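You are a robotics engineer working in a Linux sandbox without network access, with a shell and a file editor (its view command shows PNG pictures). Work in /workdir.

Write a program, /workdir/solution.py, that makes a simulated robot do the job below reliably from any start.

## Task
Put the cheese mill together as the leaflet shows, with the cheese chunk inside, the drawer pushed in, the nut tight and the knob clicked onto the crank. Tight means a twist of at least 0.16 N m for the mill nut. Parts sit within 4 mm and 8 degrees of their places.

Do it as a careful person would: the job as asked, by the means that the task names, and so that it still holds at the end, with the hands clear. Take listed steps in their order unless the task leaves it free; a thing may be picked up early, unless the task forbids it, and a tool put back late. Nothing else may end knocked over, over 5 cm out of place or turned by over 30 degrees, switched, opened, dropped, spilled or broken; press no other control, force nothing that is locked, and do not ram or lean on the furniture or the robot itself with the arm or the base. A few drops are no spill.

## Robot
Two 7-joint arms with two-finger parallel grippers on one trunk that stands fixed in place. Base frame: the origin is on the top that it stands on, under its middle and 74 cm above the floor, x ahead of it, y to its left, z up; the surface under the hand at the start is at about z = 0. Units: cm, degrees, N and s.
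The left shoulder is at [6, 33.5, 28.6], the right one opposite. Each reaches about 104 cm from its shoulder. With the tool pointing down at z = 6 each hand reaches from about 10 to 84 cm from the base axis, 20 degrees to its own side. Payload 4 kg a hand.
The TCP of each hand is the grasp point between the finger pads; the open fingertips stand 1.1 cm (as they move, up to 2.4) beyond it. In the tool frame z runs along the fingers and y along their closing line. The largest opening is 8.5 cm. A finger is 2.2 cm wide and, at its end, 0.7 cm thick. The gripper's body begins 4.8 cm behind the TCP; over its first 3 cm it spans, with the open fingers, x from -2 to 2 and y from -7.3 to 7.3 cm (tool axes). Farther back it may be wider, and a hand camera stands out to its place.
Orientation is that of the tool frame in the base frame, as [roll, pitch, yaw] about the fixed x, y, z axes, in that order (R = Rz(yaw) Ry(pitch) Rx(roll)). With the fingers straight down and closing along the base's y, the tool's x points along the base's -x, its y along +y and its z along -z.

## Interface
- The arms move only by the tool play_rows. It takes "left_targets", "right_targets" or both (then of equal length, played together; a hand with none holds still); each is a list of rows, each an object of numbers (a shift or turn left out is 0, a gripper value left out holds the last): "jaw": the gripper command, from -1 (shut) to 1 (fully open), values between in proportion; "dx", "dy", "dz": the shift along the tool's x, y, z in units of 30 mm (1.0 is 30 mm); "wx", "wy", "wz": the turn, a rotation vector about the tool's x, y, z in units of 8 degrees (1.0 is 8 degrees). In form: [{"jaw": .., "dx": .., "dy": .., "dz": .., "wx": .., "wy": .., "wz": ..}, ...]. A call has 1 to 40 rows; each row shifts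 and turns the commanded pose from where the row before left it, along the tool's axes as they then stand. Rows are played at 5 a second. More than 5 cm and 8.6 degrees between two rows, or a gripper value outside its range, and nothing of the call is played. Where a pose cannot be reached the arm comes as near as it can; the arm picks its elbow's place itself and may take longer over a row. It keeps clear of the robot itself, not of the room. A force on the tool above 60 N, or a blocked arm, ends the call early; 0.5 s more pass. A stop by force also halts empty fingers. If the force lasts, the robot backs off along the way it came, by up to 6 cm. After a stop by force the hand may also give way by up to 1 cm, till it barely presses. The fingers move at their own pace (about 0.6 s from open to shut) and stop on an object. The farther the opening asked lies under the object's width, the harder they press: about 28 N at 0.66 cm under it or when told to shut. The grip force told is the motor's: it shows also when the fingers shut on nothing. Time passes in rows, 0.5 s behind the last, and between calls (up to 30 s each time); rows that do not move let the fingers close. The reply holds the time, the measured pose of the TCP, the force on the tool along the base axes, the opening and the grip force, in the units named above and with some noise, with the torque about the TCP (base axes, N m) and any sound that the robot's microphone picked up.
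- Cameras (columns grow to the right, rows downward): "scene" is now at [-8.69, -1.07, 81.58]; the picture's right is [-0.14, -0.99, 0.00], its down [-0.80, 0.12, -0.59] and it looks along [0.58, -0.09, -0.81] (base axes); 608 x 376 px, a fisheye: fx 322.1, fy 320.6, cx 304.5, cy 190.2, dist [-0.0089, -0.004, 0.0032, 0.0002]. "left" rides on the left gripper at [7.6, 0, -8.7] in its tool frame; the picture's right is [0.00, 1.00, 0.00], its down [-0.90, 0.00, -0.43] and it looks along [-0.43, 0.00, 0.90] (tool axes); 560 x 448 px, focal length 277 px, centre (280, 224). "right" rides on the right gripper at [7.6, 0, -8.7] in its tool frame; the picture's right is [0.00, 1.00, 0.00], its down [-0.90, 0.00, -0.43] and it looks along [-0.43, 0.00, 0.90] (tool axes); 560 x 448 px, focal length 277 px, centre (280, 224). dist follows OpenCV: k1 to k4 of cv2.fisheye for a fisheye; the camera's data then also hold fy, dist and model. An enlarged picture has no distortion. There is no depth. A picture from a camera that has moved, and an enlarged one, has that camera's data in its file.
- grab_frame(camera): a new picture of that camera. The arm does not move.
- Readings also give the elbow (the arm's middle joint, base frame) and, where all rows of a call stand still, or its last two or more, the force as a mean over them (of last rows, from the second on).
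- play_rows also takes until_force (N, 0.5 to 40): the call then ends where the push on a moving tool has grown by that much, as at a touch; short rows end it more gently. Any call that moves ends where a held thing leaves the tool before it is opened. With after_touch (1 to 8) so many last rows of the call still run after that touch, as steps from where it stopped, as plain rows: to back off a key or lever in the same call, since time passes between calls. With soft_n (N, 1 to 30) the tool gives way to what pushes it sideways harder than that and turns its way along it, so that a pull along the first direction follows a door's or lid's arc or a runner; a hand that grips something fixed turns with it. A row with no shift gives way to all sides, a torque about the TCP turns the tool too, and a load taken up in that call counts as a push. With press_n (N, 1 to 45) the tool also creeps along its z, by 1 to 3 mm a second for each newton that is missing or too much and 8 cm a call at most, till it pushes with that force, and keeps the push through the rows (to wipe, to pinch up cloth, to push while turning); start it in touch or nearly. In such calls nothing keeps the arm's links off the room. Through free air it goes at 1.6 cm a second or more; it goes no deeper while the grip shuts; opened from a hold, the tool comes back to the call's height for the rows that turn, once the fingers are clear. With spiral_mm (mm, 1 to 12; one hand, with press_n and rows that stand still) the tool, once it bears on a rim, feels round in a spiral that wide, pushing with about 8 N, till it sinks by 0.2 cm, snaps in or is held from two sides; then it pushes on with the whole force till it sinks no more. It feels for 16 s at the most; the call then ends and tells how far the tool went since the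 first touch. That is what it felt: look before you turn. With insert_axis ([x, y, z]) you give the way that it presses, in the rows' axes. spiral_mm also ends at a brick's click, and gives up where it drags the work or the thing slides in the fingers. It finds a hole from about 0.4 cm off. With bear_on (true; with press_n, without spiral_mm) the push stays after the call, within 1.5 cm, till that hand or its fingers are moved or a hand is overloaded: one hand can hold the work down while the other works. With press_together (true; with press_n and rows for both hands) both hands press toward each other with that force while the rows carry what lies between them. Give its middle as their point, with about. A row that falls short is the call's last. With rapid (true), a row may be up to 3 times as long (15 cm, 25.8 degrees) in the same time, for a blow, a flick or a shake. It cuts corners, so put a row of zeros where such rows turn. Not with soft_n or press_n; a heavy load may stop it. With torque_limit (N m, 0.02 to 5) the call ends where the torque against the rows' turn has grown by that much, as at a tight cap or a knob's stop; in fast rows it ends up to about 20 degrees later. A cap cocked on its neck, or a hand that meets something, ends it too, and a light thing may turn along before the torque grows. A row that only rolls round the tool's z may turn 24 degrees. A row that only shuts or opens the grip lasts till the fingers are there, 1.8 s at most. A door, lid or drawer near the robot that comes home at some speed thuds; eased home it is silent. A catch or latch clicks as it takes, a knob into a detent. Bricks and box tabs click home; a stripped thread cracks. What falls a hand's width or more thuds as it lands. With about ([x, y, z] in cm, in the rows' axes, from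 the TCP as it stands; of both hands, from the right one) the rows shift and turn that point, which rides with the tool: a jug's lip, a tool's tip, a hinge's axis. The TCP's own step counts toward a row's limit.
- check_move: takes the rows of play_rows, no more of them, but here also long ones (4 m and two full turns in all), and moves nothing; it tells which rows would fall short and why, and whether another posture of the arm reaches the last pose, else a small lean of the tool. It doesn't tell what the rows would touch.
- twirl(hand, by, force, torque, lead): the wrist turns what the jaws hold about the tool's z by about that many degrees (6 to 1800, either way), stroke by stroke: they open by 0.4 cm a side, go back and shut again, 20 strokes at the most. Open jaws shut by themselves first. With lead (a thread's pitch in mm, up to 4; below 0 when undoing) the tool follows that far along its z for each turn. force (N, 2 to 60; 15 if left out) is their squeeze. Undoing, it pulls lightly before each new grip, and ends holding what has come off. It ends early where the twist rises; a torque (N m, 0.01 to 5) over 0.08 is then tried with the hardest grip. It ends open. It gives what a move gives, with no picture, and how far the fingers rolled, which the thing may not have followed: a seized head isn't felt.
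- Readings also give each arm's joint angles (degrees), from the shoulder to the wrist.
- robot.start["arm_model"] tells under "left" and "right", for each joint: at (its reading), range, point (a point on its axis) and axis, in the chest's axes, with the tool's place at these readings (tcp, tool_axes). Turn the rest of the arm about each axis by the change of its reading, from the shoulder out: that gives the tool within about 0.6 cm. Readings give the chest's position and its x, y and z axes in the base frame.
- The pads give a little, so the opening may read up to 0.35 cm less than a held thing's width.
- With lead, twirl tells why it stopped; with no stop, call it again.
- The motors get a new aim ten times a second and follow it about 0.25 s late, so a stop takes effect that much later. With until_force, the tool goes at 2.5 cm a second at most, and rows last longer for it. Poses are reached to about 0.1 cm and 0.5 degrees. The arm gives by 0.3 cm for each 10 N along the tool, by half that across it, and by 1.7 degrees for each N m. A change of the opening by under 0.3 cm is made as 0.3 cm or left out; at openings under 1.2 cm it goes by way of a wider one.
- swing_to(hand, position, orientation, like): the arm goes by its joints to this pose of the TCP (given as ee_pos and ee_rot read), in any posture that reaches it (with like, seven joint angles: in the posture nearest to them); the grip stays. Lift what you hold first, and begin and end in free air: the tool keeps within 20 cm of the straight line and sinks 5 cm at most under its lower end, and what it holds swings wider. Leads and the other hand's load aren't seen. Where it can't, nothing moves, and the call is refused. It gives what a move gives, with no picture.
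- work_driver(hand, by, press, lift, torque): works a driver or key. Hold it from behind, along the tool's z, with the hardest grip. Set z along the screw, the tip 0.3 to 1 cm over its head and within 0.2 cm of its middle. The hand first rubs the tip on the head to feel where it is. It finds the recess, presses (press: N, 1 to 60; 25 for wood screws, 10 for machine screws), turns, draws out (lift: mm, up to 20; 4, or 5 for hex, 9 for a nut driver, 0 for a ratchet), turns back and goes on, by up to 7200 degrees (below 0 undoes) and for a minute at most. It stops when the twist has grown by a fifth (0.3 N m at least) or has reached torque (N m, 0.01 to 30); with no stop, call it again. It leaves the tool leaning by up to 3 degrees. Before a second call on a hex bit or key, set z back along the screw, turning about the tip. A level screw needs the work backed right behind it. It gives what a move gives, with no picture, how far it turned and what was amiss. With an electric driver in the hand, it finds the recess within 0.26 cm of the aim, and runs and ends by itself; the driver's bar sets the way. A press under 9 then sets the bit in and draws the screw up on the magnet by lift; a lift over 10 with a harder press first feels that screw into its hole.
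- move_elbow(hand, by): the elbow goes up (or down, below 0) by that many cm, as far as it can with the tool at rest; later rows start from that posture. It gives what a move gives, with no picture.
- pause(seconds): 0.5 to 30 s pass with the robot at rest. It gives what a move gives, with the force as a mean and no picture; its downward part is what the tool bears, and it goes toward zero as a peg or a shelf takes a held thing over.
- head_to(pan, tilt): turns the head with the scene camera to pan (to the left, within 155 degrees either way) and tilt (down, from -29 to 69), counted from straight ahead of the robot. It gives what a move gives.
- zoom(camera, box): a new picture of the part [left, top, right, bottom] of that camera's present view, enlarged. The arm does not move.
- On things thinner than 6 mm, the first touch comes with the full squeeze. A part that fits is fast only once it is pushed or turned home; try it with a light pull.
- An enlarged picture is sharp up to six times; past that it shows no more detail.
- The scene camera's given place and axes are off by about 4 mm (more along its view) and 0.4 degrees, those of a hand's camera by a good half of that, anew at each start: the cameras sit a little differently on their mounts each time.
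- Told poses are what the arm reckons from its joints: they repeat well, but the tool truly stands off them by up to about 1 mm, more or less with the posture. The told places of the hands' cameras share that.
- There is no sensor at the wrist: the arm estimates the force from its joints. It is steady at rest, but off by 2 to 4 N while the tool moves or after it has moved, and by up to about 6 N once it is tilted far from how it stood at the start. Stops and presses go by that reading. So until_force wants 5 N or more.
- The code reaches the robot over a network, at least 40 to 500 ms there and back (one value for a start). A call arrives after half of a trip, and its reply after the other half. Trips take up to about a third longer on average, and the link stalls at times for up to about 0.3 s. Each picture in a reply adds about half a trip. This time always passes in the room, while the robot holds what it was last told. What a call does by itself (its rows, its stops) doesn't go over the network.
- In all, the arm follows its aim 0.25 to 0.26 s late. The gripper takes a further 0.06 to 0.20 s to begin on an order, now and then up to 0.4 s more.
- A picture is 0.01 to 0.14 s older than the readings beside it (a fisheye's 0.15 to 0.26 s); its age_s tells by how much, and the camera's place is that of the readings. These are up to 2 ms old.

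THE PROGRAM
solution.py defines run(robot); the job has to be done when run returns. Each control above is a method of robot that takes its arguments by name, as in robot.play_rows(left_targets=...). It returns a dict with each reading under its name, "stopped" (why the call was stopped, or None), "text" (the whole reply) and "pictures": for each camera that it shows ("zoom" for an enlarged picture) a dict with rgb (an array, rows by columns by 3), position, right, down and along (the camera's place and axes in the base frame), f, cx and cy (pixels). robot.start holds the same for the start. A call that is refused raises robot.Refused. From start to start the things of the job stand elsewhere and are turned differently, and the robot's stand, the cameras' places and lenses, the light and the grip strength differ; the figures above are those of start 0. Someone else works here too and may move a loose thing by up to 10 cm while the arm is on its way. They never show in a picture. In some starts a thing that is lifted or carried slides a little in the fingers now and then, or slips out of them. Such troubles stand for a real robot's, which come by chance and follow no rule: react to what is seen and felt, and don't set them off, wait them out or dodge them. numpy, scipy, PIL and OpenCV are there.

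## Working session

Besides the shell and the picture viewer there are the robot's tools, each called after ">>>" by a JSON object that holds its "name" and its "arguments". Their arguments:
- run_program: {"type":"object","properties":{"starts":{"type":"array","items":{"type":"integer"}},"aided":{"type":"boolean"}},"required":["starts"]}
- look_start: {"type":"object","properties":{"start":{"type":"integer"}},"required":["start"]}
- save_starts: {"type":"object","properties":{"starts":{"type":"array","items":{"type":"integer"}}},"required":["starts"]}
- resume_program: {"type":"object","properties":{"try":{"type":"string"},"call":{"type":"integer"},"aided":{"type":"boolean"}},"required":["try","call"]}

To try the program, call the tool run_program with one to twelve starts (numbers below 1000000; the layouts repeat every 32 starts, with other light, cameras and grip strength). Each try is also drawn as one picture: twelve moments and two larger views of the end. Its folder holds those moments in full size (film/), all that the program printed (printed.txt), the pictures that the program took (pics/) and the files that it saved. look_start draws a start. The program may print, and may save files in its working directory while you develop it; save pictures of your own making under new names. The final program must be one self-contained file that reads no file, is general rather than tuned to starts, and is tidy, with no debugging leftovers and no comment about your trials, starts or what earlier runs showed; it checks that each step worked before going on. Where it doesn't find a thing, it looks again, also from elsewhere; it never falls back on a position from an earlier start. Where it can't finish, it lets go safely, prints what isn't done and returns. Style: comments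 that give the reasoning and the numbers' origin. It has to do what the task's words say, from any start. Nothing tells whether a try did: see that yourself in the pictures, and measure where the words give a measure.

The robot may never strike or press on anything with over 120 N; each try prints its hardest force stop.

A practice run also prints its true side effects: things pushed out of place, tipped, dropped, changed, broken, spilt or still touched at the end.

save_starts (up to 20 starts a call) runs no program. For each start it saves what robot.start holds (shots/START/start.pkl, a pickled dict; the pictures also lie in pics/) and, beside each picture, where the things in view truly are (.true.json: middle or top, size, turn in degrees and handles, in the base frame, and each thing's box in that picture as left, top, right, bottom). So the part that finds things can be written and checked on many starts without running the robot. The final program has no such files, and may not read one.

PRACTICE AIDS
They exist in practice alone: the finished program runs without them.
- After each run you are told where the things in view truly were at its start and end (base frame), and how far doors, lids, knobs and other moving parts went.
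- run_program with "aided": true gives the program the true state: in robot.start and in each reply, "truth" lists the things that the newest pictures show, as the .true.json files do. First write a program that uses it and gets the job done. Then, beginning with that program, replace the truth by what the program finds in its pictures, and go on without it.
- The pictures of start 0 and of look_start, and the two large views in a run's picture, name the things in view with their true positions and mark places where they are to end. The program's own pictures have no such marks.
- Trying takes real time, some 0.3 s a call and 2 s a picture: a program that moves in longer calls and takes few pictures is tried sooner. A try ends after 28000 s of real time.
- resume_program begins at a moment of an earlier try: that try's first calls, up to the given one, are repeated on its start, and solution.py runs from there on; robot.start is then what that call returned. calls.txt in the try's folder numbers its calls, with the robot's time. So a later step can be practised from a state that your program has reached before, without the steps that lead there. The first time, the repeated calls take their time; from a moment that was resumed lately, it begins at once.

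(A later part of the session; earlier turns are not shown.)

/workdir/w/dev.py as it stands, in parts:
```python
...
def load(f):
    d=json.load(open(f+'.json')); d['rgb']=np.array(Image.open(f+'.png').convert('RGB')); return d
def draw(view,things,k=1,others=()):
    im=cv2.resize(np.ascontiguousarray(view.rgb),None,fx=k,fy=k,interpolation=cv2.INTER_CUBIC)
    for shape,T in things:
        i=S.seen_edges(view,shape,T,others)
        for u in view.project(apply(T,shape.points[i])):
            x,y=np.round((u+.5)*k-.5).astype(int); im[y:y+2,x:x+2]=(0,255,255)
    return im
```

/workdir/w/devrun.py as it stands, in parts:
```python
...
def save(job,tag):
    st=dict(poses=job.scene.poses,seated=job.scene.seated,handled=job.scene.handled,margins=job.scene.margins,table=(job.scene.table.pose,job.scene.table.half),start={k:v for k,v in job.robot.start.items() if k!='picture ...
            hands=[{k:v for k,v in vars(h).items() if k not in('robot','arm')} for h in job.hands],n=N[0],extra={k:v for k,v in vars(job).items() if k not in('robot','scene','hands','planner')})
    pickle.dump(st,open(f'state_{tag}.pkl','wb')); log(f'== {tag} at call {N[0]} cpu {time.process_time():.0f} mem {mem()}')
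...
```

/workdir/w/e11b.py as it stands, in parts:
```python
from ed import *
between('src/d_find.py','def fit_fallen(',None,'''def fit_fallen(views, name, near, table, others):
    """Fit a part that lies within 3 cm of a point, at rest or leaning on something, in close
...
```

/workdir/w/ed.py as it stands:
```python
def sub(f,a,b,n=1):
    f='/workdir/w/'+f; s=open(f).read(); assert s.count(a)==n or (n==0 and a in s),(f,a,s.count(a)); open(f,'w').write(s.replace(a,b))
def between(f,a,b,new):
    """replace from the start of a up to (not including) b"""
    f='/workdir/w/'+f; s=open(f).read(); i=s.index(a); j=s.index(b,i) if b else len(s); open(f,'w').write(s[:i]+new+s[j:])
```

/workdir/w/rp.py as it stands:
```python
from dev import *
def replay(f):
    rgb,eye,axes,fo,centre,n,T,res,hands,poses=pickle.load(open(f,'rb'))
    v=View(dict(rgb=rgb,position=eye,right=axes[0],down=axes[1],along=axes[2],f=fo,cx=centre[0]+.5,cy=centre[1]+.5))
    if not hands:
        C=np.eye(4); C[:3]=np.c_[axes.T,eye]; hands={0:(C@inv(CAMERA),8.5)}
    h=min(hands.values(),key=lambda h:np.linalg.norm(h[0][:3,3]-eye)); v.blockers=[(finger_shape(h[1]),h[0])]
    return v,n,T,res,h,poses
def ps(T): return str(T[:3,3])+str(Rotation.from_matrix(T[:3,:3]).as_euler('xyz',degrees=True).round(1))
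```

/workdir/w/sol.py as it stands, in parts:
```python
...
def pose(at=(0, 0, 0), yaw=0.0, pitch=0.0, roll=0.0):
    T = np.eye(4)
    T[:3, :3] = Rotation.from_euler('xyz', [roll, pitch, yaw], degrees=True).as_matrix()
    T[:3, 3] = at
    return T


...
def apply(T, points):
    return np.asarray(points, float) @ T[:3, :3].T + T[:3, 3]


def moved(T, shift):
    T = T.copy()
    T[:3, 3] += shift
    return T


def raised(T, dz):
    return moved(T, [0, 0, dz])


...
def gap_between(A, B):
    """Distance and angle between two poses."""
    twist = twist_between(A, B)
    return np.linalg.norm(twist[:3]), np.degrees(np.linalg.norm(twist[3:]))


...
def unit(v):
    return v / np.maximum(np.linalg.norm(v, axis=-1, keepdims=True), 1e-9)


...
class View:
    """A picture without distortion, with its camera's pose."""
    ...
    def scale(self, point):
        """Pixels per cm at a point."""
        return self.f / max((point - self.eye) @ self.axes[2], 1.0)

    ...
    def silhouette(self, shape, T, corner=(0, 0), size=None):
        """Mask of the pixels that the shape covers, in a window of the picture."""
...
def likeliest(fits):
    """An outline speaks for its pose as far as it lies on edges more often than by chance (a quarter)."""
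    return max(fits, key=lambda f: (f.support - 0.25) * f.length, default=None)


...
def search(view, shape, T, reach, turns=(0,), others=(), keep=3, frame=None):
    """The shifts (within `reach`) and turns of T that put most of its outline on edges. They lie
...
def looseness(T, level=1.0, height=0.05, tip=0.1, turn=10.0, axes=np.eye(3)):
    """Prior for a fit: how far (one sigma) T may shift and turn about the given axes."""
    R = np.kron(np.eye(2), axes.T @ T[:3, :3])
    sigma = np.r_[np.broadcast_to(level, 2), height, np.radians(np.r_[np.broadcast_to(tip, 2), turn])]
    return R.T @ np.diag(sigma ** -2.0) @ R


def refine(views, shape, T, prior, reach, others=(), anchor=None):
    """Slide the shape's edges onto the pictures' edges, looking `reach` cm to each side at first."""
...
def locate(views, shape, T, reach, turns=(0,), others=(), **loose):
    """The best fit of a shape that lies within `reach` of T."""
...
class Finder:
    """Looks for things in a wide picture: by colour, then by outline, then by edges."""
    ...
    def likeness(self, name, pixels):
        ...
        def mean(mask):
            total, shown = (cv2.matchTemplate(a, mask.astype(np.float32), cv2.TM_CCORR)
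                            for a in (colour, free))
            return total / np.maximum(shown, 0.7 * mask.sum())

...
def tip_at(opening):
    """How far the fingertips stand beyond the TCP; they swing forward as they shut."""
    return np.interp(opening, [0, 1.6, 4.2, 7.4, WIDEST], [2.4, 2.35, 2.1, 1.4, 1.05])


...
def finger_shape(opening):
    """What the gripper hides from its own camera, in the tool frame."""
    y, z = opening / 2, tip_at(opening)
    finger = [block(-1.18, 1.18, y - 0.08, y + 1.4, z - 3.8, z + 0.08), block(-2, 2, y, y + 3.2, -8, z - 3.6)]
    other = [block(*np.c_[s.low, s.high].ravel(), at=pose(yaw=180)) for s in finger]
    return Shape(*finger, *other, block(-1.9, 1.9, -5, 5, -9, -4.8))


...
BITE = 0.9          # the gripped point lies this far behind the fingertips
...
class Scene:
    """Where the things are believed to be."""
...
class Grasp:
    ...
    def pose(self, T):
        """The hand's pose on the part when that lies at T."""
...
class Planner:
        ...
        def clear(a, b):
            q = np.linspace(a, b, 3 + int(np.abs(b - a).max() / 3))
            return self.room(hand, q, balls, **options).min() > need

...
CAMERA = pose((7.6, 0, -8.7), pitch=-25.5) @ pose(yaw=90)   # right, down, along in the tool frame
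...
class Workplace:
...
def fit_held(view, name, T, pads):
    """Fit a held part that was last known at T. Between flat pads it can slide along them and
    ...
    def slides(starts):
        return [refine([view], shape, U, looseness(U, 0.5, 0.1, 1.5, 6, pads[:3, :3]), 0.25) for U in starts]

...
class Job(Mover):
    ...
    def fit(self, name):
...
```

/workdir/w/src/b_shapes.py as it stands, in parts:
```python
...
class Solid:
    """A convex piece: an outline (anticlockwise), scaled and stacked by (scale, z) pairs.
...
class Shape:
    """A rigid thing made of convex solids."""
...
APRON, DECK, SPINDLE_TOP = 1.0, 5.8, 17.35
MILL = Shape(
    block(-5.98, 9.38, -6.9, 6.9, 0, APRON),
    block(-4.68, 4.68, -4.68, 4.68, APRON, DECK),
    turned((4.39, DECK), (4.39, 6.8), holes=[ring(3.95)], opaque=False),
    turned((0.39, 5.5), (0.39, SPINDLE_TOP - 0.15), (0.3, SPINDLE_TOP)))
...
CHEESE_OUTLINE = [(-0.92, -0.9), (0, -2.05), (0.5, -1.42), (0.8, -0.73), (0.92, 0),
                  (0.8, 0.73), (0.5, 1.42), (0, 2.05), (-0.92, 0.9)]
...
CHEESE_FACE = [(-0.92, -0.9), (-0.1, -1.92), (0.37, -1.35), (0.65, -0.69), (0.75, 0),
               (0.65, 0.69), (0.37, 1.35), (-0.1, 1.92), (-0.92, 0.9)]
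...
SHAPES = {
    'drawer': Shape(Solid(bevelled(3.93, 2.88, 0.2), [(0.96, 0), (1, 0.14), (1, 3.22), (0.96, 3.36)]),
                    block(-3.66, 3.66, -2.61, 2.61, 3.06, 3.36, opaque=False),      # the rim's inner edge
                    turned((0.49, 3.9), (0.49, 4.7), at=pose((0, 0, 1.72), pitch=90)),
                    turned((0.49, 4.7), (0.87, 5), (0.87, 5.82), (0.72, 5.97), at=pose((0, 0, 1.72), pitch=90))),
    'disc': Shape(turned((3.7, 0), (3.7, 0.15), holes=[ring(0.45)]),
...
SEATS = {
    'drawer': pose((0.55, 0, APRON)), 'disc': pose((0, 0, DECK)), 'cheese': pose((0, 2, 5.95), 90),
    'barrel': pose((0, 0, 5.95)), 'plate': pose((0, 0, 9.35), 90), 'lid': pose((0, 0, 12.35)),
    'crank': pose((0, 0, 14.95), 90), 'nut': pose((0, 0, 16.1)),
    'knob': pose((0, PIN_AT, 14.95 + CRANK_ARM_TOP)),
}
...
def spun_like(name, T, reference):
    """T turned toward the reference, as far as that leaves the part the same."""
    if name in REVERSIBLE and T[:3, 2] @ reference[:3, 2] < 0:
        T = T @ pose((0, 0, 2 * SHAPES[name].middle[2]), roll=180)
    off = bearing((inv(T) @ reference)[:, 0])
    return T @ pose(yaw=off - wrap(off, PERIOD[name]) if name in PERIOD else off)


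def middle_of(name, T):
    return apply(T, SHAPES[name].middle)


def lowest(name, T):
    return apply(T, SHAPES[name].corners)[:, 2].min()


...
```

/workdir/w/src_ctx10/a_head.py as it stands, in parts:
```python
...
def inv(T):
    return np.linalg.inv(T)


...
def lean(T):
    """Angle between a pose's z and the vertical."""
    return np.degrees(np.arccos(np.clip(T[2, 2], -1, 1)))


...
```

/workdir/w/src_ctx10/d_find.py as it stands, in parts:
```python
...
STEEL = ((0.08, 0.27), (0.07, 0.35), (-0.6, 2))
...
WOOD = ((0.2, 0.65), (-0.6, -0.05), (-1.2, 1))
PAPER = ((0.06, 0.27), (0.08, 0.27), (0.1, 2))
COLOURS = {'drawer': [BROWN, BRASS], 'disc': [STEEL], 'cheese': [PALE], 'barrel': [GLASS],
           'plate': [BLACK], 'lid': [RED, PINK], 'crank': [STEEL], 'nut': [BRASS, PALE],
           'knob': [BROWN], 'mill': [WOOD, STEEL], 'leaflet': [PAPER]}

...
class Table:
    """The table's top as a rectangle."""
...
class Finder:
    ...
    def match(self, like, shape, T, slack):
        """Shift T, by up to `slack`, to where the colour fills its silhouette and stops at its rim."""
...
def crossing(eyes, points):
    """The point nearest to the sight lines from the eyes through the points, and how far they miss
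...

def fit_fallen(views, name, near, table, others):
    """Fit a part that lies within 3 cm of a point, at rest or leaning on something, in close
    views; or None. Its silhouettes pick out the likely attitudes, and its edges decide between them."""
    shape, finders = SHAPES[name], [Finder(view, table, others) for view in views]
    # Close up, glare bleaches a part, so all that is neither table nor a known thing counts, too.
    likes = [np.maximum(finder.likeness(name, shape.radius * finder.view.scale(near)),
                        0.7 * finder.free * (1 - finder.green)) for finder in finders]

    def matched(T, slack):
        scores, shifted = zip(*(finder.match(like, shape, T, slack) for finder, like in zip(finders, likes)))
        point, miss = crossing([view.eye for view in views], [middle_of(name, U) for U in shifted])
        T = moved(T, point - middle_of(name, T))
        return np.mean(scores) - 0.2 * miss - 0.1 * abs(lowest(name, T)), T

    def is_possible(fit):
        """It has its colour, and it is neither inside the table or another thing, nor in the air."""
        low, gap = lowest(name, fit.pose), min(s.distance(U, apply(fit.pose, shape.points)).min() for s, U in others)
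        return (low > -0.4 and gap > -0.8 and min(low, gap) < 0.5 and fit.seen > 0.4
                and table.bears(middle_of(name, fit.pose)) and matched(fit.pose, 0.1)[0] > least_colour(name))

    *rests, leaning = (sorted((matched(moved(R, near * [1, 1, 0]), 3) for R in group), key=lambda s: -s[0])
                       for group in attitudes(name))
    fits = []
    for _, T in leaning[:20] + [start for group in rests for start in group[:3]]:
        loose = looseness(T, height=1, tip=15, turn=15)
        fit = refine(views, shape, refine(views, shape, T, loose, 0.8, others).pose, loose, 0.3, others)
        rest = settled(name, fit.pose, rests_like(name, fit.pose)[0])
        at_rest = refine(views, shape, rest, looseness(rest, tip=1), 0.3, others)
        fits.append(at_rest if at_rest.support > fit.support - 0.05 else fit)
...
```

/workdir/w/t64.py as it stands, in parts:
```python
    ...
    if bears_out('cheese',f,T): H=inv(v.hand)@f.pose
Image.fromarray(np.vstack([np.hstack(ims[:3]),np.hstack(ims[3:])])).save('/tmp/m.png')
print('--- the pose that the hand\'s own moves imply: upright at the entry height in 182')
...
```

```bash
cd /workdir/w && cp sol.py sol_a.py && python3 - <<'E'
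from ed import *
between('src/i_job.py',"    def slides(starts):","    if name == 'cheese':",'''    def slides(starts, swing=6):
        return [refine([view], shape, U, looseness(U, 0.5, 0.1, 1.5, swing, pads[:3, :3]), 0.25) for U in starts]

    def merit(fit):
        """A shift along the line of sight changes the picture little, and so does a swing of a part
        that is seen end on; such fits have to be better."""
        length, angle = gap_between(fit.pose, T)
        return fit.support - 0.05 * length - 0.01 * min(angle, 6)

    still = refine([view], shape, T, looseness(T, level=0.1, height=0.05, tip=0.5, turn=3), 0.25)
    slid = slides([T] + search(view, shape, raised(T, -0.5), 1.2, range(-24, 25, 6), frame=pads))
    slid += slides(search(view, shape, raised(T, -0.5), 1.2, frame=pads), swing=0.5)
''')
E
sh build.sh; sed -n '/^def fit_held/,/^def uprights/p' sol.py; python3 t64.py | tail -6; cat ed.py
```

```text
def fit_held(view, name, T, pads):
    """Fit a held part that was last known at T. Between flat pads it can slide along them and
    swing about the closing line, and the cheese can turn on its pointed ends; the fit allows
    for that only where the picture asks for it."""
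    shape = SHAPES[name]

    def slides(starts, swing=6):
        return [refine([view], shape, U, looseness(U, 0.5, 0.1, 1.5, swing, pads[:3, :3]), 0.25) for U in starts]

    def merit(fit):
        """A shift along the line of sight changes the picture little, and so does a swing of a part
        that is seen end on; such fits have to be better."""
        length, angle = gap_between(fit.pose, T)
        return fit.support - 0.05 * length - 0.01 * min(angle, 6)

    still = refine([view], shape, T, looseness(T, level=0.1, height=0.05, tip=0.5, turn=3), 0.25)
    slid = slides([T] + search(view, shape, raised(T, -0.5), 1.2, range(-24, 25, 6), frame=pads))
    slid += slides(search(view, shape, raised(T, -0.5), 1.2, frame=pads), swing=0.5)
    if name == 'cheese':
        slid += [refine([view], shape, U, looseness(U, level=0.3, height=0.1, tip=1.5, turn=5), 0.25)
                 for U in search(view, shape, T, 0.5, range(-20, 21, 5))]
    if still.support < 0.6 * SURE and not any(is_sure(name, fit) for fit in slid):
        # That is chance. It may have gone as far as the pads still hold it, and swung until it meets the palm.
        slid += slides(U for swing in range(-72, 73, 4) for U in search(view, shape, T, 2, [swing], frame=pads))
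    best = max(slid, key=merit)
    return best if merit(best) > still.support + 0.07 else still


def uprights(name, T):
165 0.90 z-0.20 t-13 | 0.91 z-0.07 t+0 | 0.96 z-0.22 t-3 | 0.94 z-0.24 t+0 | 0.94 z-0.25 t-2 | 0.96 z-0.22 t-3
176 0.92 z-0.16 t-13 | 0.96 z-0.21 t+0 | 0.86 z-0.05 t-8 | 0.96 z-0.23 t+1 | 0.96 z-0.21 t+0 | 0.96 z-0.26 t-2
182 0.96 z-0.21 t-11 | 0.94 z-0.21 t+0 | 0.94 z-0.20 t+0 | 0.89 z-0.22 t-1 | 0.94 z-0.19 t+0 | 0.95 z-0.14 t+1
184 0.96 z-0.23 t-9 | 0.96 z-0.20 t+0 | 0.94 z-0.21 t+0 | 0.94 z-0.24 t-2 | 0.95 z-0.18 t+0 | 0.92 z-0.25 t+1
190 0.89 z-0.08 t-15 | 0.93 z-0.22 t-2 | 0.95 z-0.21 t-2 | 0.96 z-0.21 t+1 | 0.94 z-0.19 t+0 | 0.95 z-0.22 t-2
196 1.00 z-0.24 t-8 | 0.98 z-0.21 t+0 | 0.96 z-0.27 t+0 | 1.00 z-0.20 t+0 | 0.96 z-0.23 t+1 | 0.88 z-0.40 t-2
def sub(f,a,b,n=1):
    f='/workdir/w/'+f; s=open(f).read(); assert s.count(a)==n or (n==0 and a in s),(f,a,s.count(a)); open(f,'w').write(s.replace(a,b))
def between(f,a,b,new):
    """replace from the start of a up to (not including) b"""
    f='/workdir/w/'+f; s=open(f).read(); i=s.index(a); j=s.index(b,i) if b else len(s); open(f,'w').write(s[:i]+new+s[j:])
```

```bash
cd /workdir/w && cat > t68.py <<'E'
from rp import *
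import glob,sol_a as O
fs=[f for f in sorted(glob.glob('/workdir/runs/0[3-5]*/fit*_see_load_*.jpg'))]
N=0
for f in fs:
    try: v,n,T,res,h,poses=replay(f.split('_see')[0]+'.pkl')
    except Exception as e: continue
    if not poses: continue
    sc=Scene(); v.blockers+=[(sc.shapes[k],U) for k,U in poses.items() if k in sc.shapes and k not in('head',n)]
    pads=h[0]@pose((0,0,tip_at(h[1])-BITE),roll=90); N+=1
    if gap_between(res,T)[0]<.06 and gap_between(res,T)[1]<1 and N%4: continue
    a=O.fit_held(v,n,T,pads); b=fit_held(v,n,T,pads)
    g=lambda p,q:'%.2f/%.0f'%gap_between(spun_like(n,p,q),q)
    d=gap_between(spun_like(n,a.pose,b.pose),b.pose)
    if d[0]>.08 or d[1]>1.5: print(f[14:33],n,f'old {a.support:.2f} {g(a.pose,T)} | new {b.support:.2f} {g(b.pose,T)} | apart {g(a.pose,b.pose)}',flush=True)
print(N)
E
time python3 t68.py | tail -70
```

```text
030_start12/fit157_ lid old 0.71 0.26/1 | new 0.63 0.04/0 | apart 0.21/1
030_start12/fit158_ lid old 0.48 0.16/1 | new 0.65 0.37/1 | apart 0.39/0
030_start8/fit022_s nut old 0.62 0.93/10 | new 0.93 0.27/1 | apart 0.87/11
031_start19/fit017_ drawer old 0.60 0.04/2 | new 0.53 0.05/0 | apart 0.03/2
031_start6/fit028_s drawer old 0.59 0.09/2 | new 0.51 0.07/0 | apart 0.10/2
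032_start42/fit018_ drawer old 0.50 0.24/1 | new 0.41 0.05/0 | apart 0.22/1
032_start42/fit025_ drawer old 0.55 0.24/6 | new 0.45 0.05/1 | apart 0.22/5
032_start49/fit066_ crank old 0.91 0.30/2 | new 0.91 0.31/1 | apart 0.03/2
032_start49/fit067_ crank old 0.95 0.13/6 | new 0.84 0.08/1 | apart 0.15/6
034_start3/fit007_s crank old 0.88 0.16/2 | new 0.79 0.16/1 | apart 0.02/2
037_start40/fit036_ drawer old 0.56 0.64/3 | new 0.45 0.03/0 | apart 0.63/4
037_start40/fit115_ cheese old 0.91 0.04/0 | new 0.99 0.16/0 | apart 0.13/0
038_start3/fit021_s crank old 0.68 0.38/7 | new 0.56 0.10/2 | apart 0.31/7
039_start65/fit036_ cheese old 0.93 0.13/1 | new 0.94 0.20/0 | apart 0.08/1
039_start68/fit025_ drawer old 0.60 0.17/2 | new 0.52 0.05/0 | apart 0.13/2
040_start72/fit029_ drawer old 0.69 0.11/2 | new 0.60 0.04/0 | apart 0.10/2
040_start72/fit091_ nut old 0.90 0.13/1 | new 0.82 0.06/0 | apart 0.09/1
041_start74/fit032_ cheese old 0.98 0.18/0 | new 0.90 0.07/1 | apart 0.12/1
041_start76/fit026_ drawer old 0.58 0.17/3 | new 0.58 0.22/1 | apart 0.11/1
045_start143/fit135 knob old 0.82 0.05/2 | new 0.73 0.03/1 | apart 0.04/2
045_start79/fit056_ drawer old 0.52 0.08/0 | new 0.61 0.18/1 | apart 0.15/0
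045_start81/fit098_ nut old 0.75 0.04/0 | new 0.83 0.12/0 | apart 0.10/0
045_start82/fit044_ drawer old 0.59 0.09/2 | new 0.50 0.03/0 | apart 0.10/2
045_start83/fit095_ knob old 0.64 0.14/2 | new 0.56 0.08/0 | apart 0.07/2
050_start21/fit026_ drawer old 0.50 0.35/4 | new 0.52 0.27/0 | apart 0.09/4
050_start55/fit062_ barrel old 0.28 1.22/16 | new 0.12 0.09/0 | apart 1.25/16
050_start55/fit071_ barrel old 0.60 0.14/1 | new 0.64 0.19/0 | apart 0.11/0
995
real	6m52.130s
user	6m42.760s
sys	0m8.030s
```

```bash
cd /workdir/w && python3 - <<'E'
from ed import *
between('src/i_job.py',"    def merit(fit):\n        \"\"\"A shift along","    still = refine",'''    def merit(fit):
        """A shift along the line of sight changes the picture little, and so does a swing of the
        cheese, which is mostly seen end on; such fits have to be better."""
        swing = min(lean(inv(T) @ fit.pose), 8) * (name == 'cheese')
        return fit.support - 0.05 * gap_between(fit.pose, T)[0] - 0.01 * swing

''')
E
sh build.sh; python3 t64.py | tail -6; sed -n 1,110p src/a_head.py | sed -n 1,110p
```

```text
165 0.90 z-0.20 t-13 | 0.91 z-0.07 t+0 | 0.96 z-0.22 t-3 | 0.94 z-0.24 t+0 | 0.94 z-0.25 t-2 | 0.96 z-0.20 t+0
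176 0.92 z-0.16 t-13 | 0.96 z-0.21 t+0 | 0.81 z-0.09 t-2 | 0.96 z-0.23 t+1 | 0.96 z-0.21 t+0 | 0.96 z-0.26 t-2
182 0.96 z-0.21 t-11 | 0.94 z-0.21 t+0 | 0.94 z-0.20 t+0 | 0.89 z-0.22 t-1 | 0.94 z-0.19 t+0 | 0.95 z-0.14 t+1
184 0.96 z-0.23 t-9 | 0.96 z-0.20 t+0 | 0.94 z-0.21 t+0 | 0.94 z-0.24 t-2 | 0.95 z-0.18 t+0 | 0.92 z-0.25 t+1
190 0.89 z-0.08 t-15 | 0.93 z-0.22 t-2 | 0.95 z-0.21 t-2 | 0.96 z-0.21 t+1 | 0.94 z-0.19 t+0 | 0.95 z-0.22 t-2
196 1.00 z-0.24 t-8 | 0.98 z-0.21 t+0 | 0.96 z-0.27 t+0 | 1.00 z-0.20 t+0 | 0.96 z-0.23 t+1 | 0.88 z-0.40 t-2
"""Put the cheese mill together in the leaflet's order.

The head camera finds the parts, a planner chooses a hand and a grasp that keep the arm off
everything else, and the hand's camera measures the held part and its seat in the same view,
so that the camera's mounting error cancels. Every step is checked by touch and by sight.

Units: cm, degrees, N. A pose is a 4 x 4 matrix. Sizes were measured on enlarged pictures.
"""
import contextlib
import itertools
from dataclasses import dataclass

import cv2
import numpy as np
from scipy.optimize import least_squares
from scipy.spatial.distance import cdist
from scipy.spatial.transform import Rotation


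class Trouble(Exception):
    """A step did not work; the text says what was seen or felt."""


class Lost(Trouble):
    """A part is no longer where the fingers had it."""


class Barred(Trouble):
    """The robot would not make a swing as asked."""


# ------------------------------------------------------------------------------------ poses

def pose(at=(0, 0, 0), yaw=0.0, pitch=0.0, roll=0.0):
    T = np.eye(4)
    T[:3, :3] = Rotation.from_euler('xyz', [roll, pitch, yaw], degrees=True).as_matrix()
    T[:3, 3] = at
    return T


def tool(at, heading, tilt=0.0):
    """Hand pose with the camera's side toward `heading`. At tilt 0 the fingers point down;
    a tilt above 0 swings them toward the heading and brings the camera over them."""
    return pose(at, heading, -tilt, 180)


def inv(T):
    return np.linalg.inv(T)


def apply(T, points):
    return np.asarray(points, float) @ T[:3, :3].T + T[:3, 3]


def moved(T, shift):
    T = T.copy()
    T[:3, 3] += shift
    return T


def raised(T, dz):
    return moved(T, [0, 0, dz])


def twisted(T, twist):
    """T shifted and turned along its own axes (three shifts, then a rotation vector in rad)."""
    D = np.eye(4)
    D[:3, :3] = Rotation.from_rotvec(twist[3:]).as_matrix()
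    D[:3, 3] = twist[:3]
    return T @ D


def twist_between(A, B):
    D = inv(A) @ B
    return np.r_[D[:3, 3], Rotation.from_matrix(D[:3, :3]).as_rotvec()]


def gap_between(A, B):
    """Distance and angle between two poses."""
    twist = twist_between(A, B)
    return np.linalg.norm(twist[:3]), np.degrees(np.linalg.norm(twist[3:]))


def bearing(vector):
    return np.degrees(np.arctan2(vector[1], vector[0]))


def lean(T):
    """Angle between a pose's z and the vertical."""
    return np.degrees(np.arccos(np.clip(T[2, 2], -1, 1)))


def wrap(angle, period=360):
    return (angle + period / 2) % period - period / 2


def first(results):
    """The first result that is not None, worked out no further than that."""
    return next(filter(None, results), None)


def unit(v):
    return v / np.maximum(np.linalg.norm(v, axis=-1, keepdims=True), 1e-9)


def ring(radius, corners=48, start=0.0):
    a = np.radians(start + np.arange(corners) * 360 / corners)
    return radius * np.c_[np.cos(a), np.sin(a)]
```

```bash
cd /workdir/w && cat > t69.py <<'E'
from rp import *
import glob
fs=sorted(glob.glob('/workdir/runs/0[4-5]*/fit*_check_cheese.jpg'))
seen=set(); ims=[]
vs=[View(load(f'/workdir/runs/054_start27/pics/{n}_zoom')) for n in (205,208,210,214,217)]
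for f in fs:
    d=f.split('/')[3]
    if d in seen: continue
    seen.add(d); vs.append(replay(f.split('_check')[0]+'.pkl')[0])
for v in vs[:24]:
    F=Finder(v,None); l=F.likeness('cheese',30)
    ims.append(cv2.resize(np.hstack([v.rgb,np.repeat((l*255).astype(np.uint8)[...,None],3,2)]),None,fx=.36,fy=.36,interpolation=cv2.INTER_AREA)); print(round(F.green.mean(),2),end=' ')
Image.fromarray(np.vstack([np.hstack(ims[i:i+4]) for i in range(0,len(ims)-3,4)])).save('/tmp/m.png')
E
python3 t69.py
```

```text
0.01 0.04 0.3 0.24 0.35 0.04 0.2 0.2 0.17 0.11 0.01 0.14 0.04 0.24 0.04 0.02 0.2 0.08 0.18 0.04 0.19 0.01 0.12 0.15 
```

View /tmp/m.png

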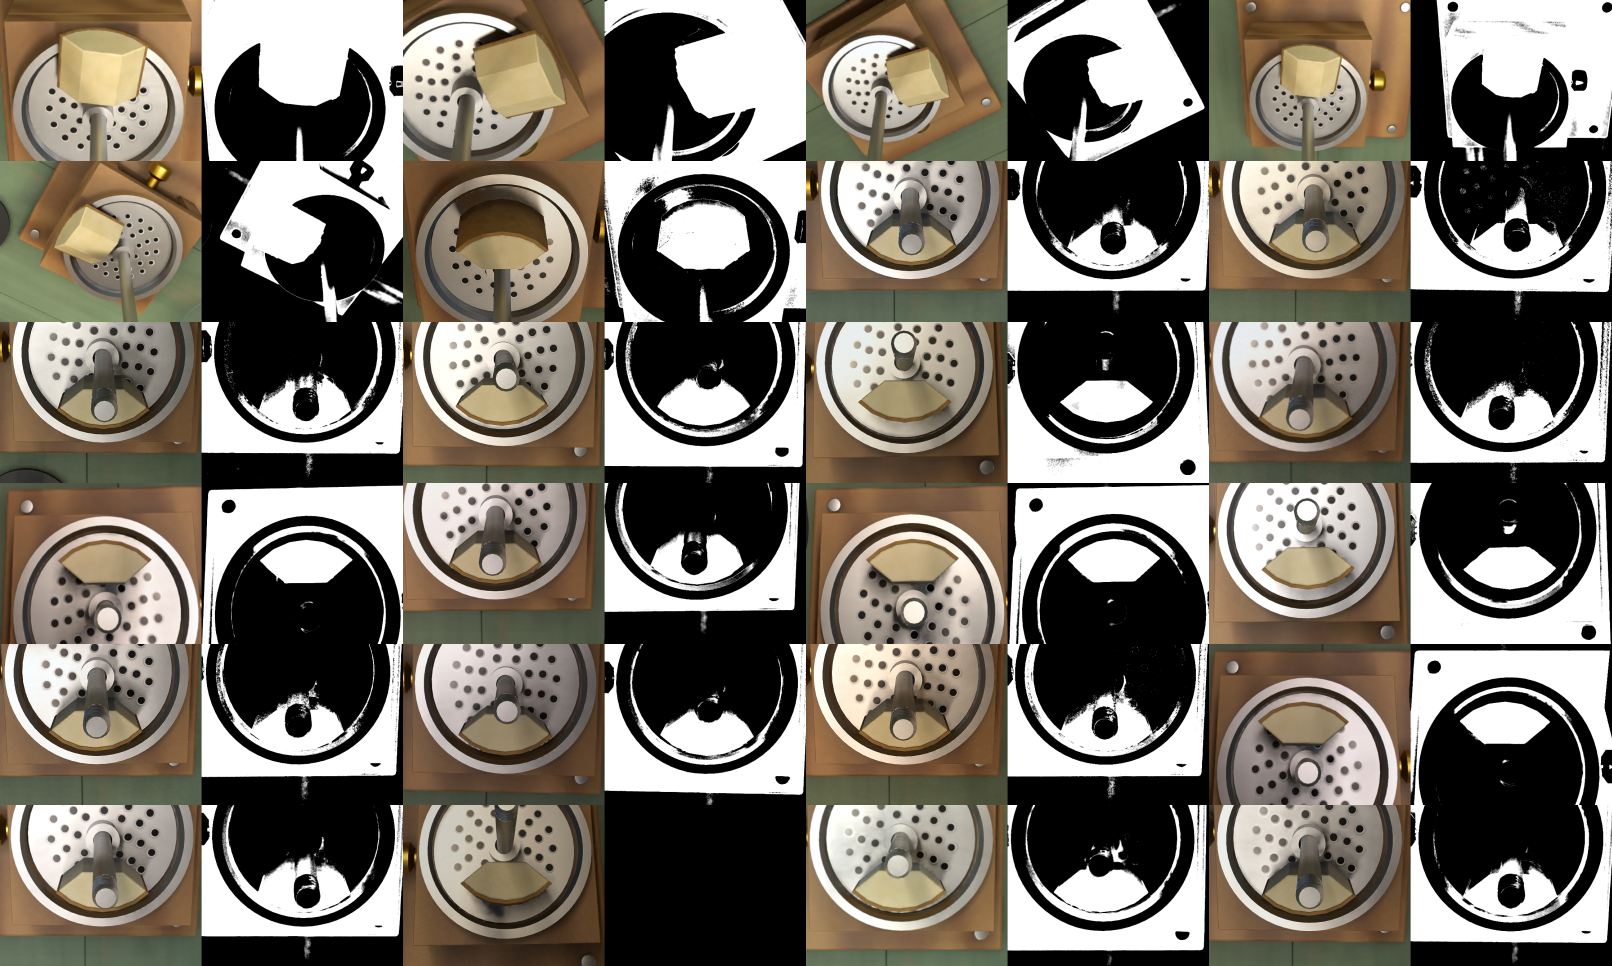

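```bash
cd /workdir/w && cat > t70.py <<'E'
from rp import *
import glob
fs=sorted(glob.glob('/workdir/runs/0[3-5]*/fit*_check_cheese.jpg'))
seen=set(); top=Shape(Solid(np.array(CHEESE_FACE)*.8,[(1,3.39),(1,3.4)]))
for f in fs:
    d=f.split('/')[3]
    if d in seen: continue
    seen.add(d)
    try: v,n,T,res,h,poses=replay(f.split('_check')[0]+'.pkl')
    except Exception: continue
    if not poses: continue
    F=Finder(v,None)
    if F.green.mean()<.02: continue
    M=poses['mill']; m=v.silhouette(top,res)&~v.silhouette(Shape(MILL.solids[3]),M)
    w=v.silhouette(Shape(*MILL.solids[:2]),M)&~v.silhouette(Shape(*MILL.solids[2:]),M)
    p=lambda m,k:np.percentile(F.colours[m>0][:,k],[10,50,90])
    if m.sum()>100: print(d,'cheese',p(m,0),p(m,1),'wood',p(w,0),p(w,1))
E
python3 t70.py | tail -45
```

```text
031_start12 cheese [0.18 0.19 0.19] [-0.04 -0.03 -0.02] wood [0.32 0.36 0.42] [-0.2  -0.11 -0.02]
031_start13 cheese [0.18 0.19 0.2 ] [-0.06 -0.04 -0.01] wood [0.35 0.39 0.43] [-0.21 -0.13 -0.05]
031_start3 cheese [0.18 0.19 0.19] [-0.01  0.01  0.02] wood [0.34 0.39 0.46] [-0.28 -0.12 -0.04]
031_start6 cheese [0.17 0.18 0.19] [-0.05 -0.03 -0.01] wood [0.34 0.38 0.43] [-0.23 -0.13 -0.06]
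032_start16 cheese [0.18 0.19 0.19] [-0.05 -0.03 -0.02] wood [0.33 0.37 0.42] [-0.22 -0.11 -0.03]
032_start35 cheese [0.18 0.19 0.19] [-0.06 -0.04 -0.03] wood [0.33 0.37 0.42] [-0.2  -0.11 -0.02]
032_start42 cheese [0.18 0.19 0.2 ] [-0.05 -0.04 -0.01] wood [0.35 0.39 0.44] [-0.24 -0.14 -0.05]
032_start43 cheese [0.18 0.19 0.2 ] [-0.06 -0.04 -0.01] wood [0.34 0.38 0.43] [-0.22 -0.13 -0.04]
032_start47 cheese [0.16 0.17 0.18] [-0.02 -0.01  0.01] wood [0.34 0.38 0.44] [-0.26 -0.13 -0.07]
033_start33 cheese [0.19 0.2  0.21] [-0.06 -0.04 -0.02] wood [0.34 0.38 0.43] [-0.21 -0.12 -0.04]
033_start41 cheese [0.17 0.18 0.19] [-0.05 -0.03 -0.01] wood [0.32 0.37 0.43] [-0.2  -0.11 -0.01]
033_start42 cheese [0.19 0.2  0.2 ] [-0.05 -0.04 -0.01] wood [0.35 0.39 0.45] [-0.24 -0.14 -0.04]
033_start49 cheese [0.17 0.18 0.19] [-0.04 -0.03 -0.01] wood [0.31 0.36 0.4 ] [-0.16 -0.08  0.  ]
037_start37 cheese [0.18 0.19 0.2 ] [-0.05 -0.03 -0.01] wood [0.33 0.37 0.42] [-0.2  -0.1  -0.02]
037_start39 cheese [0.17 0.18 0.19] [-0.05 -0.03 -0.  ] wood [0.35 0.39 0.44] [-0.24 -0.13 -0.06]
037_start42 cheese [0.18 0.19 0.2 ] [-0.06 -0.04 -0.02] wood [0.33 0.37 0.44] [-0.24 -0.12 -0.03]
037_start46 cheese [0.17 0.18 0.19] [-0.04 -0.03 -0.01] wood [0.32 0.35 0.4 ] [-0.18 -0.08 -0.  ]
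037_start50 cheese [0.16 0.17 0.18] [-0.01  0.02  0.04] wood [0.31 0.35 0.42] [-0.19 -0.08  0.01]
039_start64 cheese [0.15 0.16 0.17] [-0.04 -0.02 -0.01] wood [0.32 0.37 0.42] [-0.24 -0.12 -0.04]
039_start65 cheese [0.18 0.19 0.21] [-0.06 -0.04 -0.02] wood [0.33 0.38 0.43] [-0.22 -0.12 -0.04]
039_start66 cheese [0.09 0.18 0.19] [-0.04 -0.02  0.2 ] wood [0.32 0.38 0.44] [-0.22 -0.1  -0.02]
039_start68 cheese [0.18 0.2  0.21] [-0.06 -0.05 -0.02] wood [0.34 0.38 0.43] [-0.22 -0.12 -0.05]
039_start75 cheese [0.14 0.19 0.2 ] [-0.06 -0.04  0.09] wood [0.33 0.38 0.44] [-0.24 -0.13 -0.03]
040_start67 cheese [0.18 0.19 0.2 ] [-0.01  0.01  0.03] wood [0.36 0.4  0.45] [-0.21 -0.13 -0.05]
040_start69 cheese [0.19 0.2  0.2 ] [-0.06 -0.05 -0.02] wood [0.32 0.37 0.42] [-0.22 -0.1  -0.03]
040_start70 cheese [0.17 0.18 0.19] [-0.03 -0.02  0.01] wood [0.34 0.38 0.43] [-0.24 -0.13 -0.06]
040_start71 cheese [0.18 0.19 0.2 ] [-0.06 -0.04 -0.01] wood [0.33 0.37 0.42] [-0.22 -0.11 -0.04]
040_start72 cheese [0.18 0.19 0.19] [-0.06 -0.03 -0.02] wood [0.33 0.36 0.42] [-0.22 -0.1  -0.02]
041_start74 cheese [0.18 0.19 0.2 ] [-0.06 -0.03 -0.  ] wood [0.34 0.39 0.44] [-0.24 -0.15 -0.06]
041_start76 cheese [0.17 0.17 0.18] [-0.03 -0.02 -0.  ] wood [0.3  0.35 0.41] [-0.19 -0.09 -0.01]
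041_start77 cheese [0.19 0.19 0.2 ] [-0.05 -0.03 -0.  ] wood [0.34 0.39 0.43] [-0.2  -0.12 -0.05]
041_start78 cheese [0.17 0.18 0.18] [-0.02 -0.01  0.  ] wood [0.32 0.35 0.4 ] [-0.18 -0.07 -0.  ]
041_start80 cheese [0.17 0.18 0.18] [-0.04 -0.01  0.  ] wood [0.28 0.34 0.41] [-0.18 -0.07  0.02]
045_start101 cheese [0.15 0.19 0.2 ] [-0.05 -0.02  0.03] wood [0.31 0.37 0.42] [-0.2  -0.1  -0.02]
045_start143 cheese [0.18 0.18 0.2 ] [-0.06 -0.05 -0.04] wood [0.33 0.37 0.42] [-0.21 -0.11 -0.04]
045_start79 cheese [0.17 0.18 0.19] [-0.05 -0.04 -0.01] wood [0.34 0.38 0.43] [-0.22 -0.12 -0.05]
045_start81 cheese [0.17 0.18 0.18] [-0.05 -0.04 -0.02] wood [0.31 0.35 0.41] [-0.19 -0.08  0.  ]
045_start82 cheese [0.19 0.2  0.21] [-0.05 -0.04 -0.01] wood [0.36 0.39 0.44] [-0.21 -0.13 -0.06]
050_start117 cheese [0.18 0.18 0.19] [-0.05 -0.03 -0.02] wood [0.32 0.37 0.42] [-0.2  -0.11 -0.03]
050_start21 cheese [0.12 0.19 0.19] [-0.05 -0.03  0.11] wood [0.33 0.37 0.42] [-0.21 -0.1  -0.02]
050_start53 cheese [0.18 0.19 0.19] [-0.04 -0.03 -0.01] wood [0.18 0.36 0.43] [-0.2  -0.09 -0.01]
050_start54 cheese [0.18 0.19 0.2 ] [-0.06 -0.04 -0.03] wood [0.3  0.36 0.41] [-0.2 -0.1  0. ]
050_start55 cheese [0.17 0.18 0.19] [-0.03 -0.02 -0.01] wood [0.32 0.36 0.43] [-0.21 -0.1  -0.02]
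050_start85 cheese [0.18 0.18 0.19] [-0.07 -0.05 -0.04] wood [0.33 0.37 0.43] [-0.23 -0.12 -0.04]
```

```bash
cd /workdir/w && cat > t71.py <<'E'
from rp import *
import glob
fs=sorted(glob.glob('/workdir/runs/0[3-5]*/fit*_cheese.jpg'))
seen=set(); side=Shape(Solid([(0.7,-.7),(0.85,0),(0.7,.7)],[(1,.6),(1,2.8)])); top=Shape(Solid(CHEESE_OUTLINE,[(1,3.39),(1,3.4)]))
for f in fs:
    d=f.split('/')[3]
    if d in seen or not('inspect' in f or 'check' in f): continue
    try: v,n,T,res,h,poses=replay(f.split('/fit')[0]+'/'+f.split('/')[-1].split('_')[0]+'.pkl')
    except Exception: continue
    if unit(apply(inv(res),v.eye))[0]<.3: continue
    F=Finder(v,None); seen.add(d)
    if F.green.mean()<.02: continue
    m=v.silhouette(side,res)&~v.silhouette(top,res)
    p=lambda m,k:np.percentile(F.colours[m>0][:,k],[10,50,90])
    if m.sum()>100: print(d,'rind',p(m,0),p(m,1),p(m,2))
E
python3 t71.py | tail -25
```

```text
031_start3 rind [0.42 0.44 0.47] [-0.77 -0.7  -0.63] [-1.43 -1.31 -1.19]
032_start47 rind [0.45 0.48 0.5 ] [-0.64 -0.61 -0.57] [-0.77 -0.68 -0.6 ]
037_start46 rind [0.21 0.23 0.26] [-0.26 -0.23 -0.2 ] [-0.59 -0.52 -0.46]
037_start50 rind [0.3  0.32 0.34] [-0.42 -0.36 -0.32] [-0.74 -0.6  -0.41]
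038_start47 rind [0.47 0.5  0.51] [-0.73 -0.68 -0.63] [-0.84 -0.71 -0.59]
040_start67 rind [0.39 0.43 0.47] [-0.75 -0.63 -0.51] [-1.5  -1.35 -1.23]
041_start77 rind [0.36 0.38 0.41] [-0.7  -0.66 -0.61] [-1.1  -0.92 -0.81]
041_start78 rind [0.18 0.2  0.23] [-0.23 -0.21 -0.18] [-0.61 -0.54 -0.48]
045_start79 rind [0.4  0.43 0.46] [-0.61 -0.56 -0.51] [-0.62 -0.51 -0.4 ]
045_start82 rind [0.32 0.33 0.35] [-0.44 -0.38 -0.33] [-0.72 -0.58 -0.38]
```

```bash
cd /workdir/w && python3 - <<'E'
from ed import *
sub('src/d_find.py',"""PAPER = ((0.06, 0.27), (0.08, 0.27), (0.1, 2))
""","""PAPER = ((0.06, 0.27), (0.08, 0.27), (0.1, 2))
# Close up, the cheese's faces and its rind can be told from the mill's wood, which lies between them.
CREAM, RIND = ((0.1, 0.24), (-0.3, 0.05), (-0.8, 2)), ((0.28, 0.55), (-0.9, -0.36), (-3, 2))
""")
sub('src/d_find.py',"""'mill': [WOOD, STEEL], 'leaflet': [PAPER]}""","""'mill': [WOOD, STEEL], 'leaflet': [PAPER], 'cheese on the mill': [CREAM, RIND]}""")
between('src/d_find.py',"def fit_fallen(","    def is_possible",'''def fit_fallen(views, name, near, table, others):
    """Fit a part that lies within 3 cm of a point, at rest or leaning on something, in close
    views; or None. Its silhouettes pick out the likely attitudes, and its edges decide between them."""
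    shape, floor = SHAPES[name], DECK * (near[2] > DECK)
    finders = [Finder(view, table, () if floor else others) for view in views]
    if floor:
        likes = [finder.likeness(f'{name} on the mill', 0) for finder in finders]
    else:
        # Close up, glare bleaches a part, so all that is neither table nor a known thing counts, too.
        likes = [np.maximum(finder.likeness(name, shape.radius * finder.view.scale(near)),
                            0.7 * finder.free * (1 - finder.green)) for finder in finders]

    def matched(T, slack):
        scores, shifted = zip(*(finder.match(like, shape, T, slack) for finder, like in zip(finders, likes)))
        point, miss = crossing([view.eye for view in views], [middle_of(name, U) for U in shifted])
        T = moved(T, point - middle_of(name, T))
        return np.mean(scores) - 0.2 * miss - 0.1 * abs(lowest(name, T) - floor), T

''')
sub('src/d_find.py',"matched(moved(R, near * [1, 1, 0]), 3)","matched(moved(R, [*near[:2], floor]), 3)")
E
sh build.sh; cat > t72.py <<'E'
from rp import *
import itertools
D='/workdir/runs/054_start27/pics/'
def V(n):
    v=View(load(D+n+'_zoom')); cam=np.eye(4); cam[:3,:3]=v.axes.T; cam[:3,3]=v.eye; v.hand=cam@inv(CAMERA); v.blockers=[(finger_shape(8.5),v.hand)]; return v
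vs={n:V(n) for n in ['210','214','217']}
M=likeliest(locate([vs['214']],MILL,pose((32.95,-10,0),y),1,(0,)) for y in (0,90,180,270)); print(ps(M.pose),M.support); M=M.pose
t=Table.__new__(Table); t.pose=pose((30,0,0)); t.half=np.array([40,70])
others=[(MILL,M),(SHAPES['disc'],M@SEATS['disc'])]; ims=[]
for a,b in itertools.combinations(vs,2):
    t0=time.time(); f=fit_fallen([vs[a],vs[b]],'cheese',apply(M,(0,0,DECK+1)),t,others)
    print(a,b,f and (round(f.support,2),middle_of('cheese',f.pose),f.pose[2,:3],lean(f.pose)),time.time()-t0)
    ims.append(np.vstack([draw(vs[k],[(SHAPES['cheese'],f.pose)]) for k in (a,b)]))
pickle.dump((M,f.pose),open('/tmp/toppled.pkl','wb'))
Image.fromarray(np.hstack(ims)).save('/tmp/m.png')
E
python3 t72.py
```

```text
[33.04 -9.61 -0.09][ -0.1  -0.1 180. ] 0.7378212273286353
210 214 (np.float64(0.43), array([ 33.06, -12.85,   8.55]), array([0.74, 0.47, 0.48]), np.float64(61.41361440433172)) 6.310500144958496
210 217 (np.float64(0.49), array([ 33.03, -12.74,   7.88]), array([0.93, 0.16, 0.34]), np.float64(70.37788820007803)) 6.2989771366119385
214 217 (np.float64(0.54), array([ 32.98, -12.77,   7.99]), array([0.94, 0.18, 0.28]), np.float64(73.57326112963887)) 6.297796964645386
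```

View /tmp/m.png

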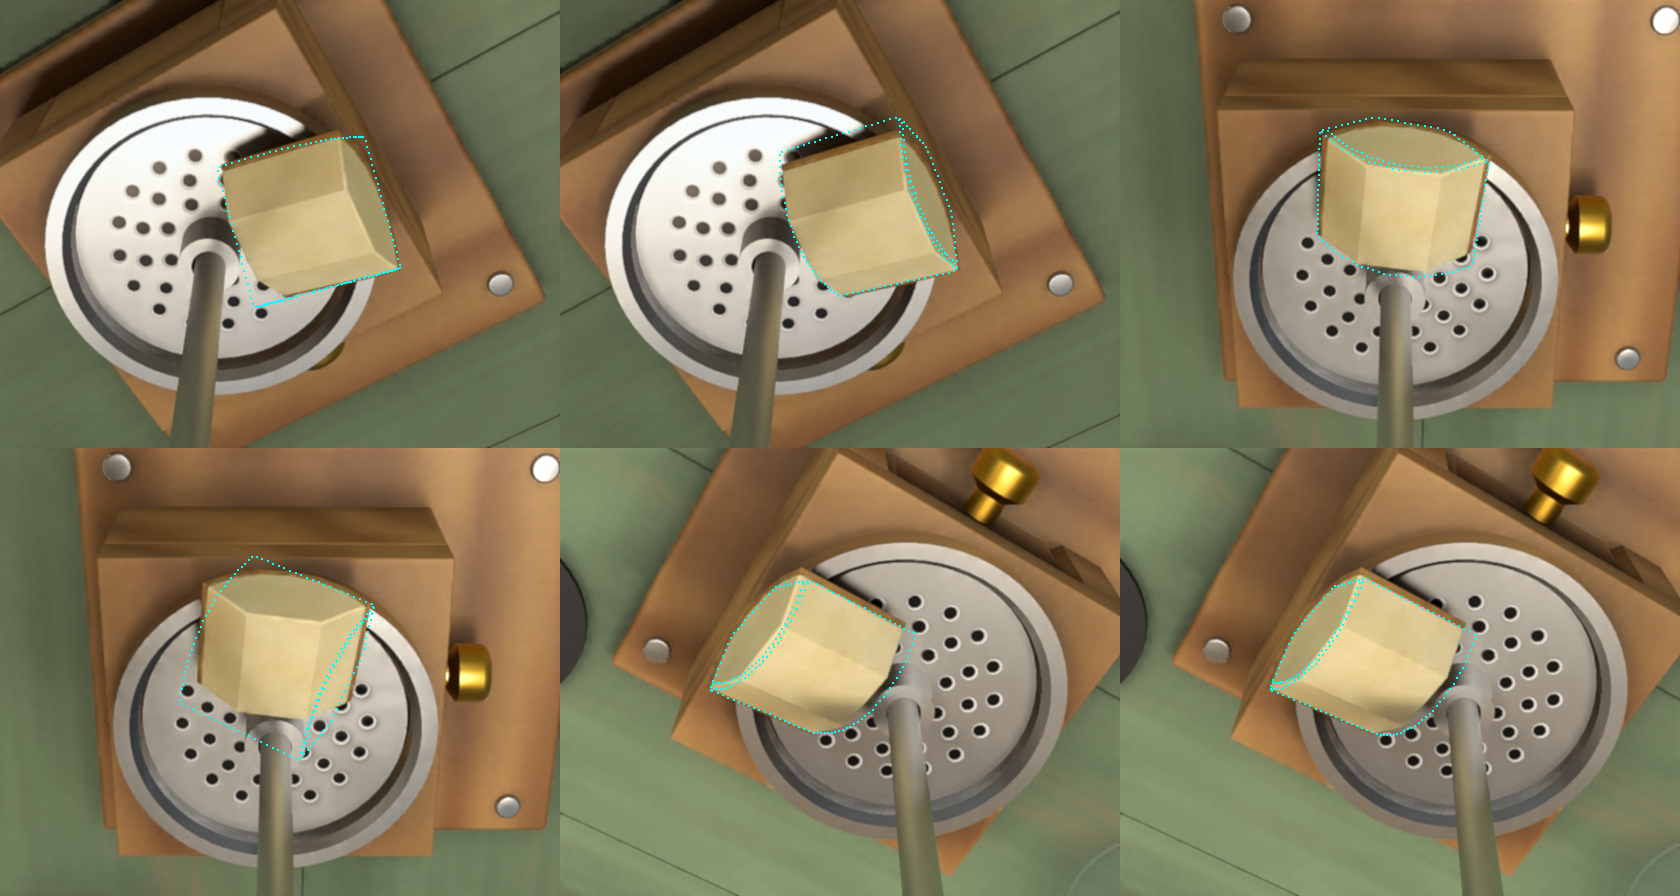

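```bash
cd /workdir/w && cat > t73.py <<'E'
from rp import *
import itertools
D='/workdir/runs/054_start27/pics/'
def V(n):
    v=View(load(D+n+'_zoom')); cam=np.eye(4); cam[:3,:3]=v.axes.T; cam[:3,3]=v.eye; v.hand=cam@inv(CAMERA); v.blockers=[(finger_shape(8.5),v.hand)]; return v
M=pose((32.97,-10,0),180); vs={}
for n in ['210','214','217']:
    v=V(n); f=locate([v],MILL,M,1,(0,),height=.3,tip=.5); c=M@inv(f.pose); print(n,f.support,ps(f.pose))
    w=View(load(D+n+'_zoom'),c,v.blockers); vs[n]=w
pickle.dump(vs,open('/tmp/vs27.pkl','wb'))
t=Table.__new__(Table); t.pose=pose((30,0,0)); t.half=np.array([40,70])
others=[(MILL,M),(SHAPES['disc'],M@SEATS['disc'])]; ims=[]
rf=S.refine; log=[]
def refine(*a,**k):
    r=rf(*a,**k); 
    if a[4]==.3 and len(a[0])>1 and middle_of('cheese',r.pose)[2]>5: log.append((round(r.support,2),round(r.length),middle_of('cheese',r.pose),r.pose[2,:3]))
    return r
S.refine=refine
for a,b in itertools.combinations(vs,2):
    log.clear(); f=fit_fallen([vs[a],vs[b]],'cheese',apply(M,(0,0,DECK+1)),t,others)
    print(a,b,f and (round(f.support,2),middle_of('cheese',f.pose),f.pose[2,:3],lean(f.pose)))
    for l in sorted(log,key=lambda l:-l[0])[:5]: print('    ',*l)
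    ims.append(np.vstack([draw(vs[k],[(SHAPES['cheese'],f.pose)]) for k in (a,b)]))
pickle.dump((M,f.pose),open('/tmp/toppled.pkl','wb'))
Image.fromarray(np.hstack(ims)).save('/tmp/m.png')
E
python3 t73.py
```

```text
210 0.7421232642705982 [32.64 -9.66 -0.03][  -0.2   -0.4 -179.9]
214 0.8008078129322909 [33.03 -9.56 -0.12][ -0.4  -0.1 180. ]
217 0.7119157175356003 [33.32 -9.92 -0.05][  0.1   0.1 179.7]
210 214 (np.float64(0.85), array([ 32.86, -12.91,   7.36]), array([-0.95, -0.04,  0.32]), np.float64(71.53989525581495))
     0.79 2071 [ 32.86 -12.91   7.36] [-0.95 -0.04  0.32]
     0.78 2071 [ 32.86 -12.91   7.37] [-0.95 -0.04  0.32]
     0.78 2070 [ 32.86 -12.91   7.35] [-0.95 -0.03  0.32]
     0.57 2067 [ 32.88 -12.82   7.4 ] [0.95 0.06 0.32]
     0.57 2067 [ 32.88 -12.82   7.4 ] [0.95 0.06 0.32]
210 217 (np.float64(0.8), array([ 32.85, -12.91,   7.34]), array([-0.95, -0.05,  0.31]), np.float64(71.69289623730441))
     0.78 2025 [ 32.85 -12.91   7.34] [-0.95 -0.05  0.31]
     0.77 2025 [ 32.85 -12.91   7.34] [-0.95 -0.05  0.31]
     0.77 2025 [ 32.85 -12.91   7.34] [-0.95 -0.05  0.31]
     0.55 2012 [ 32.85 -12.81   7.31] [0.95 0.05 0.3 ]
     0.5 2010 [ 32.88 -12.81   7.31] [0.95 0.07 0.31]
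214 217 (np.float64(0.86), array([ 32.85, -12.9 ,   7.34]), array([-0.95, -0.05,  0.31]), np.float64(71.66573394375743))
     0.83 2069 [ 32.85 -12.9    7.34] [-0.95 -0.05  0.31]
     0.83 2069 [ 32.85 -12.9    7.34] [-0.95 -0.05  0.31]
     0.83 2069 [ 32.85 -12.9    7.34] [-0.95 -0.05  0.31]
     0.57 2038 [ 32.94 -12.75   7.11] [0.95 0.04 0.32]
     0.55 2034 [ 32.89 -12.8    7.48] [0.95 0.14 0.28]
```

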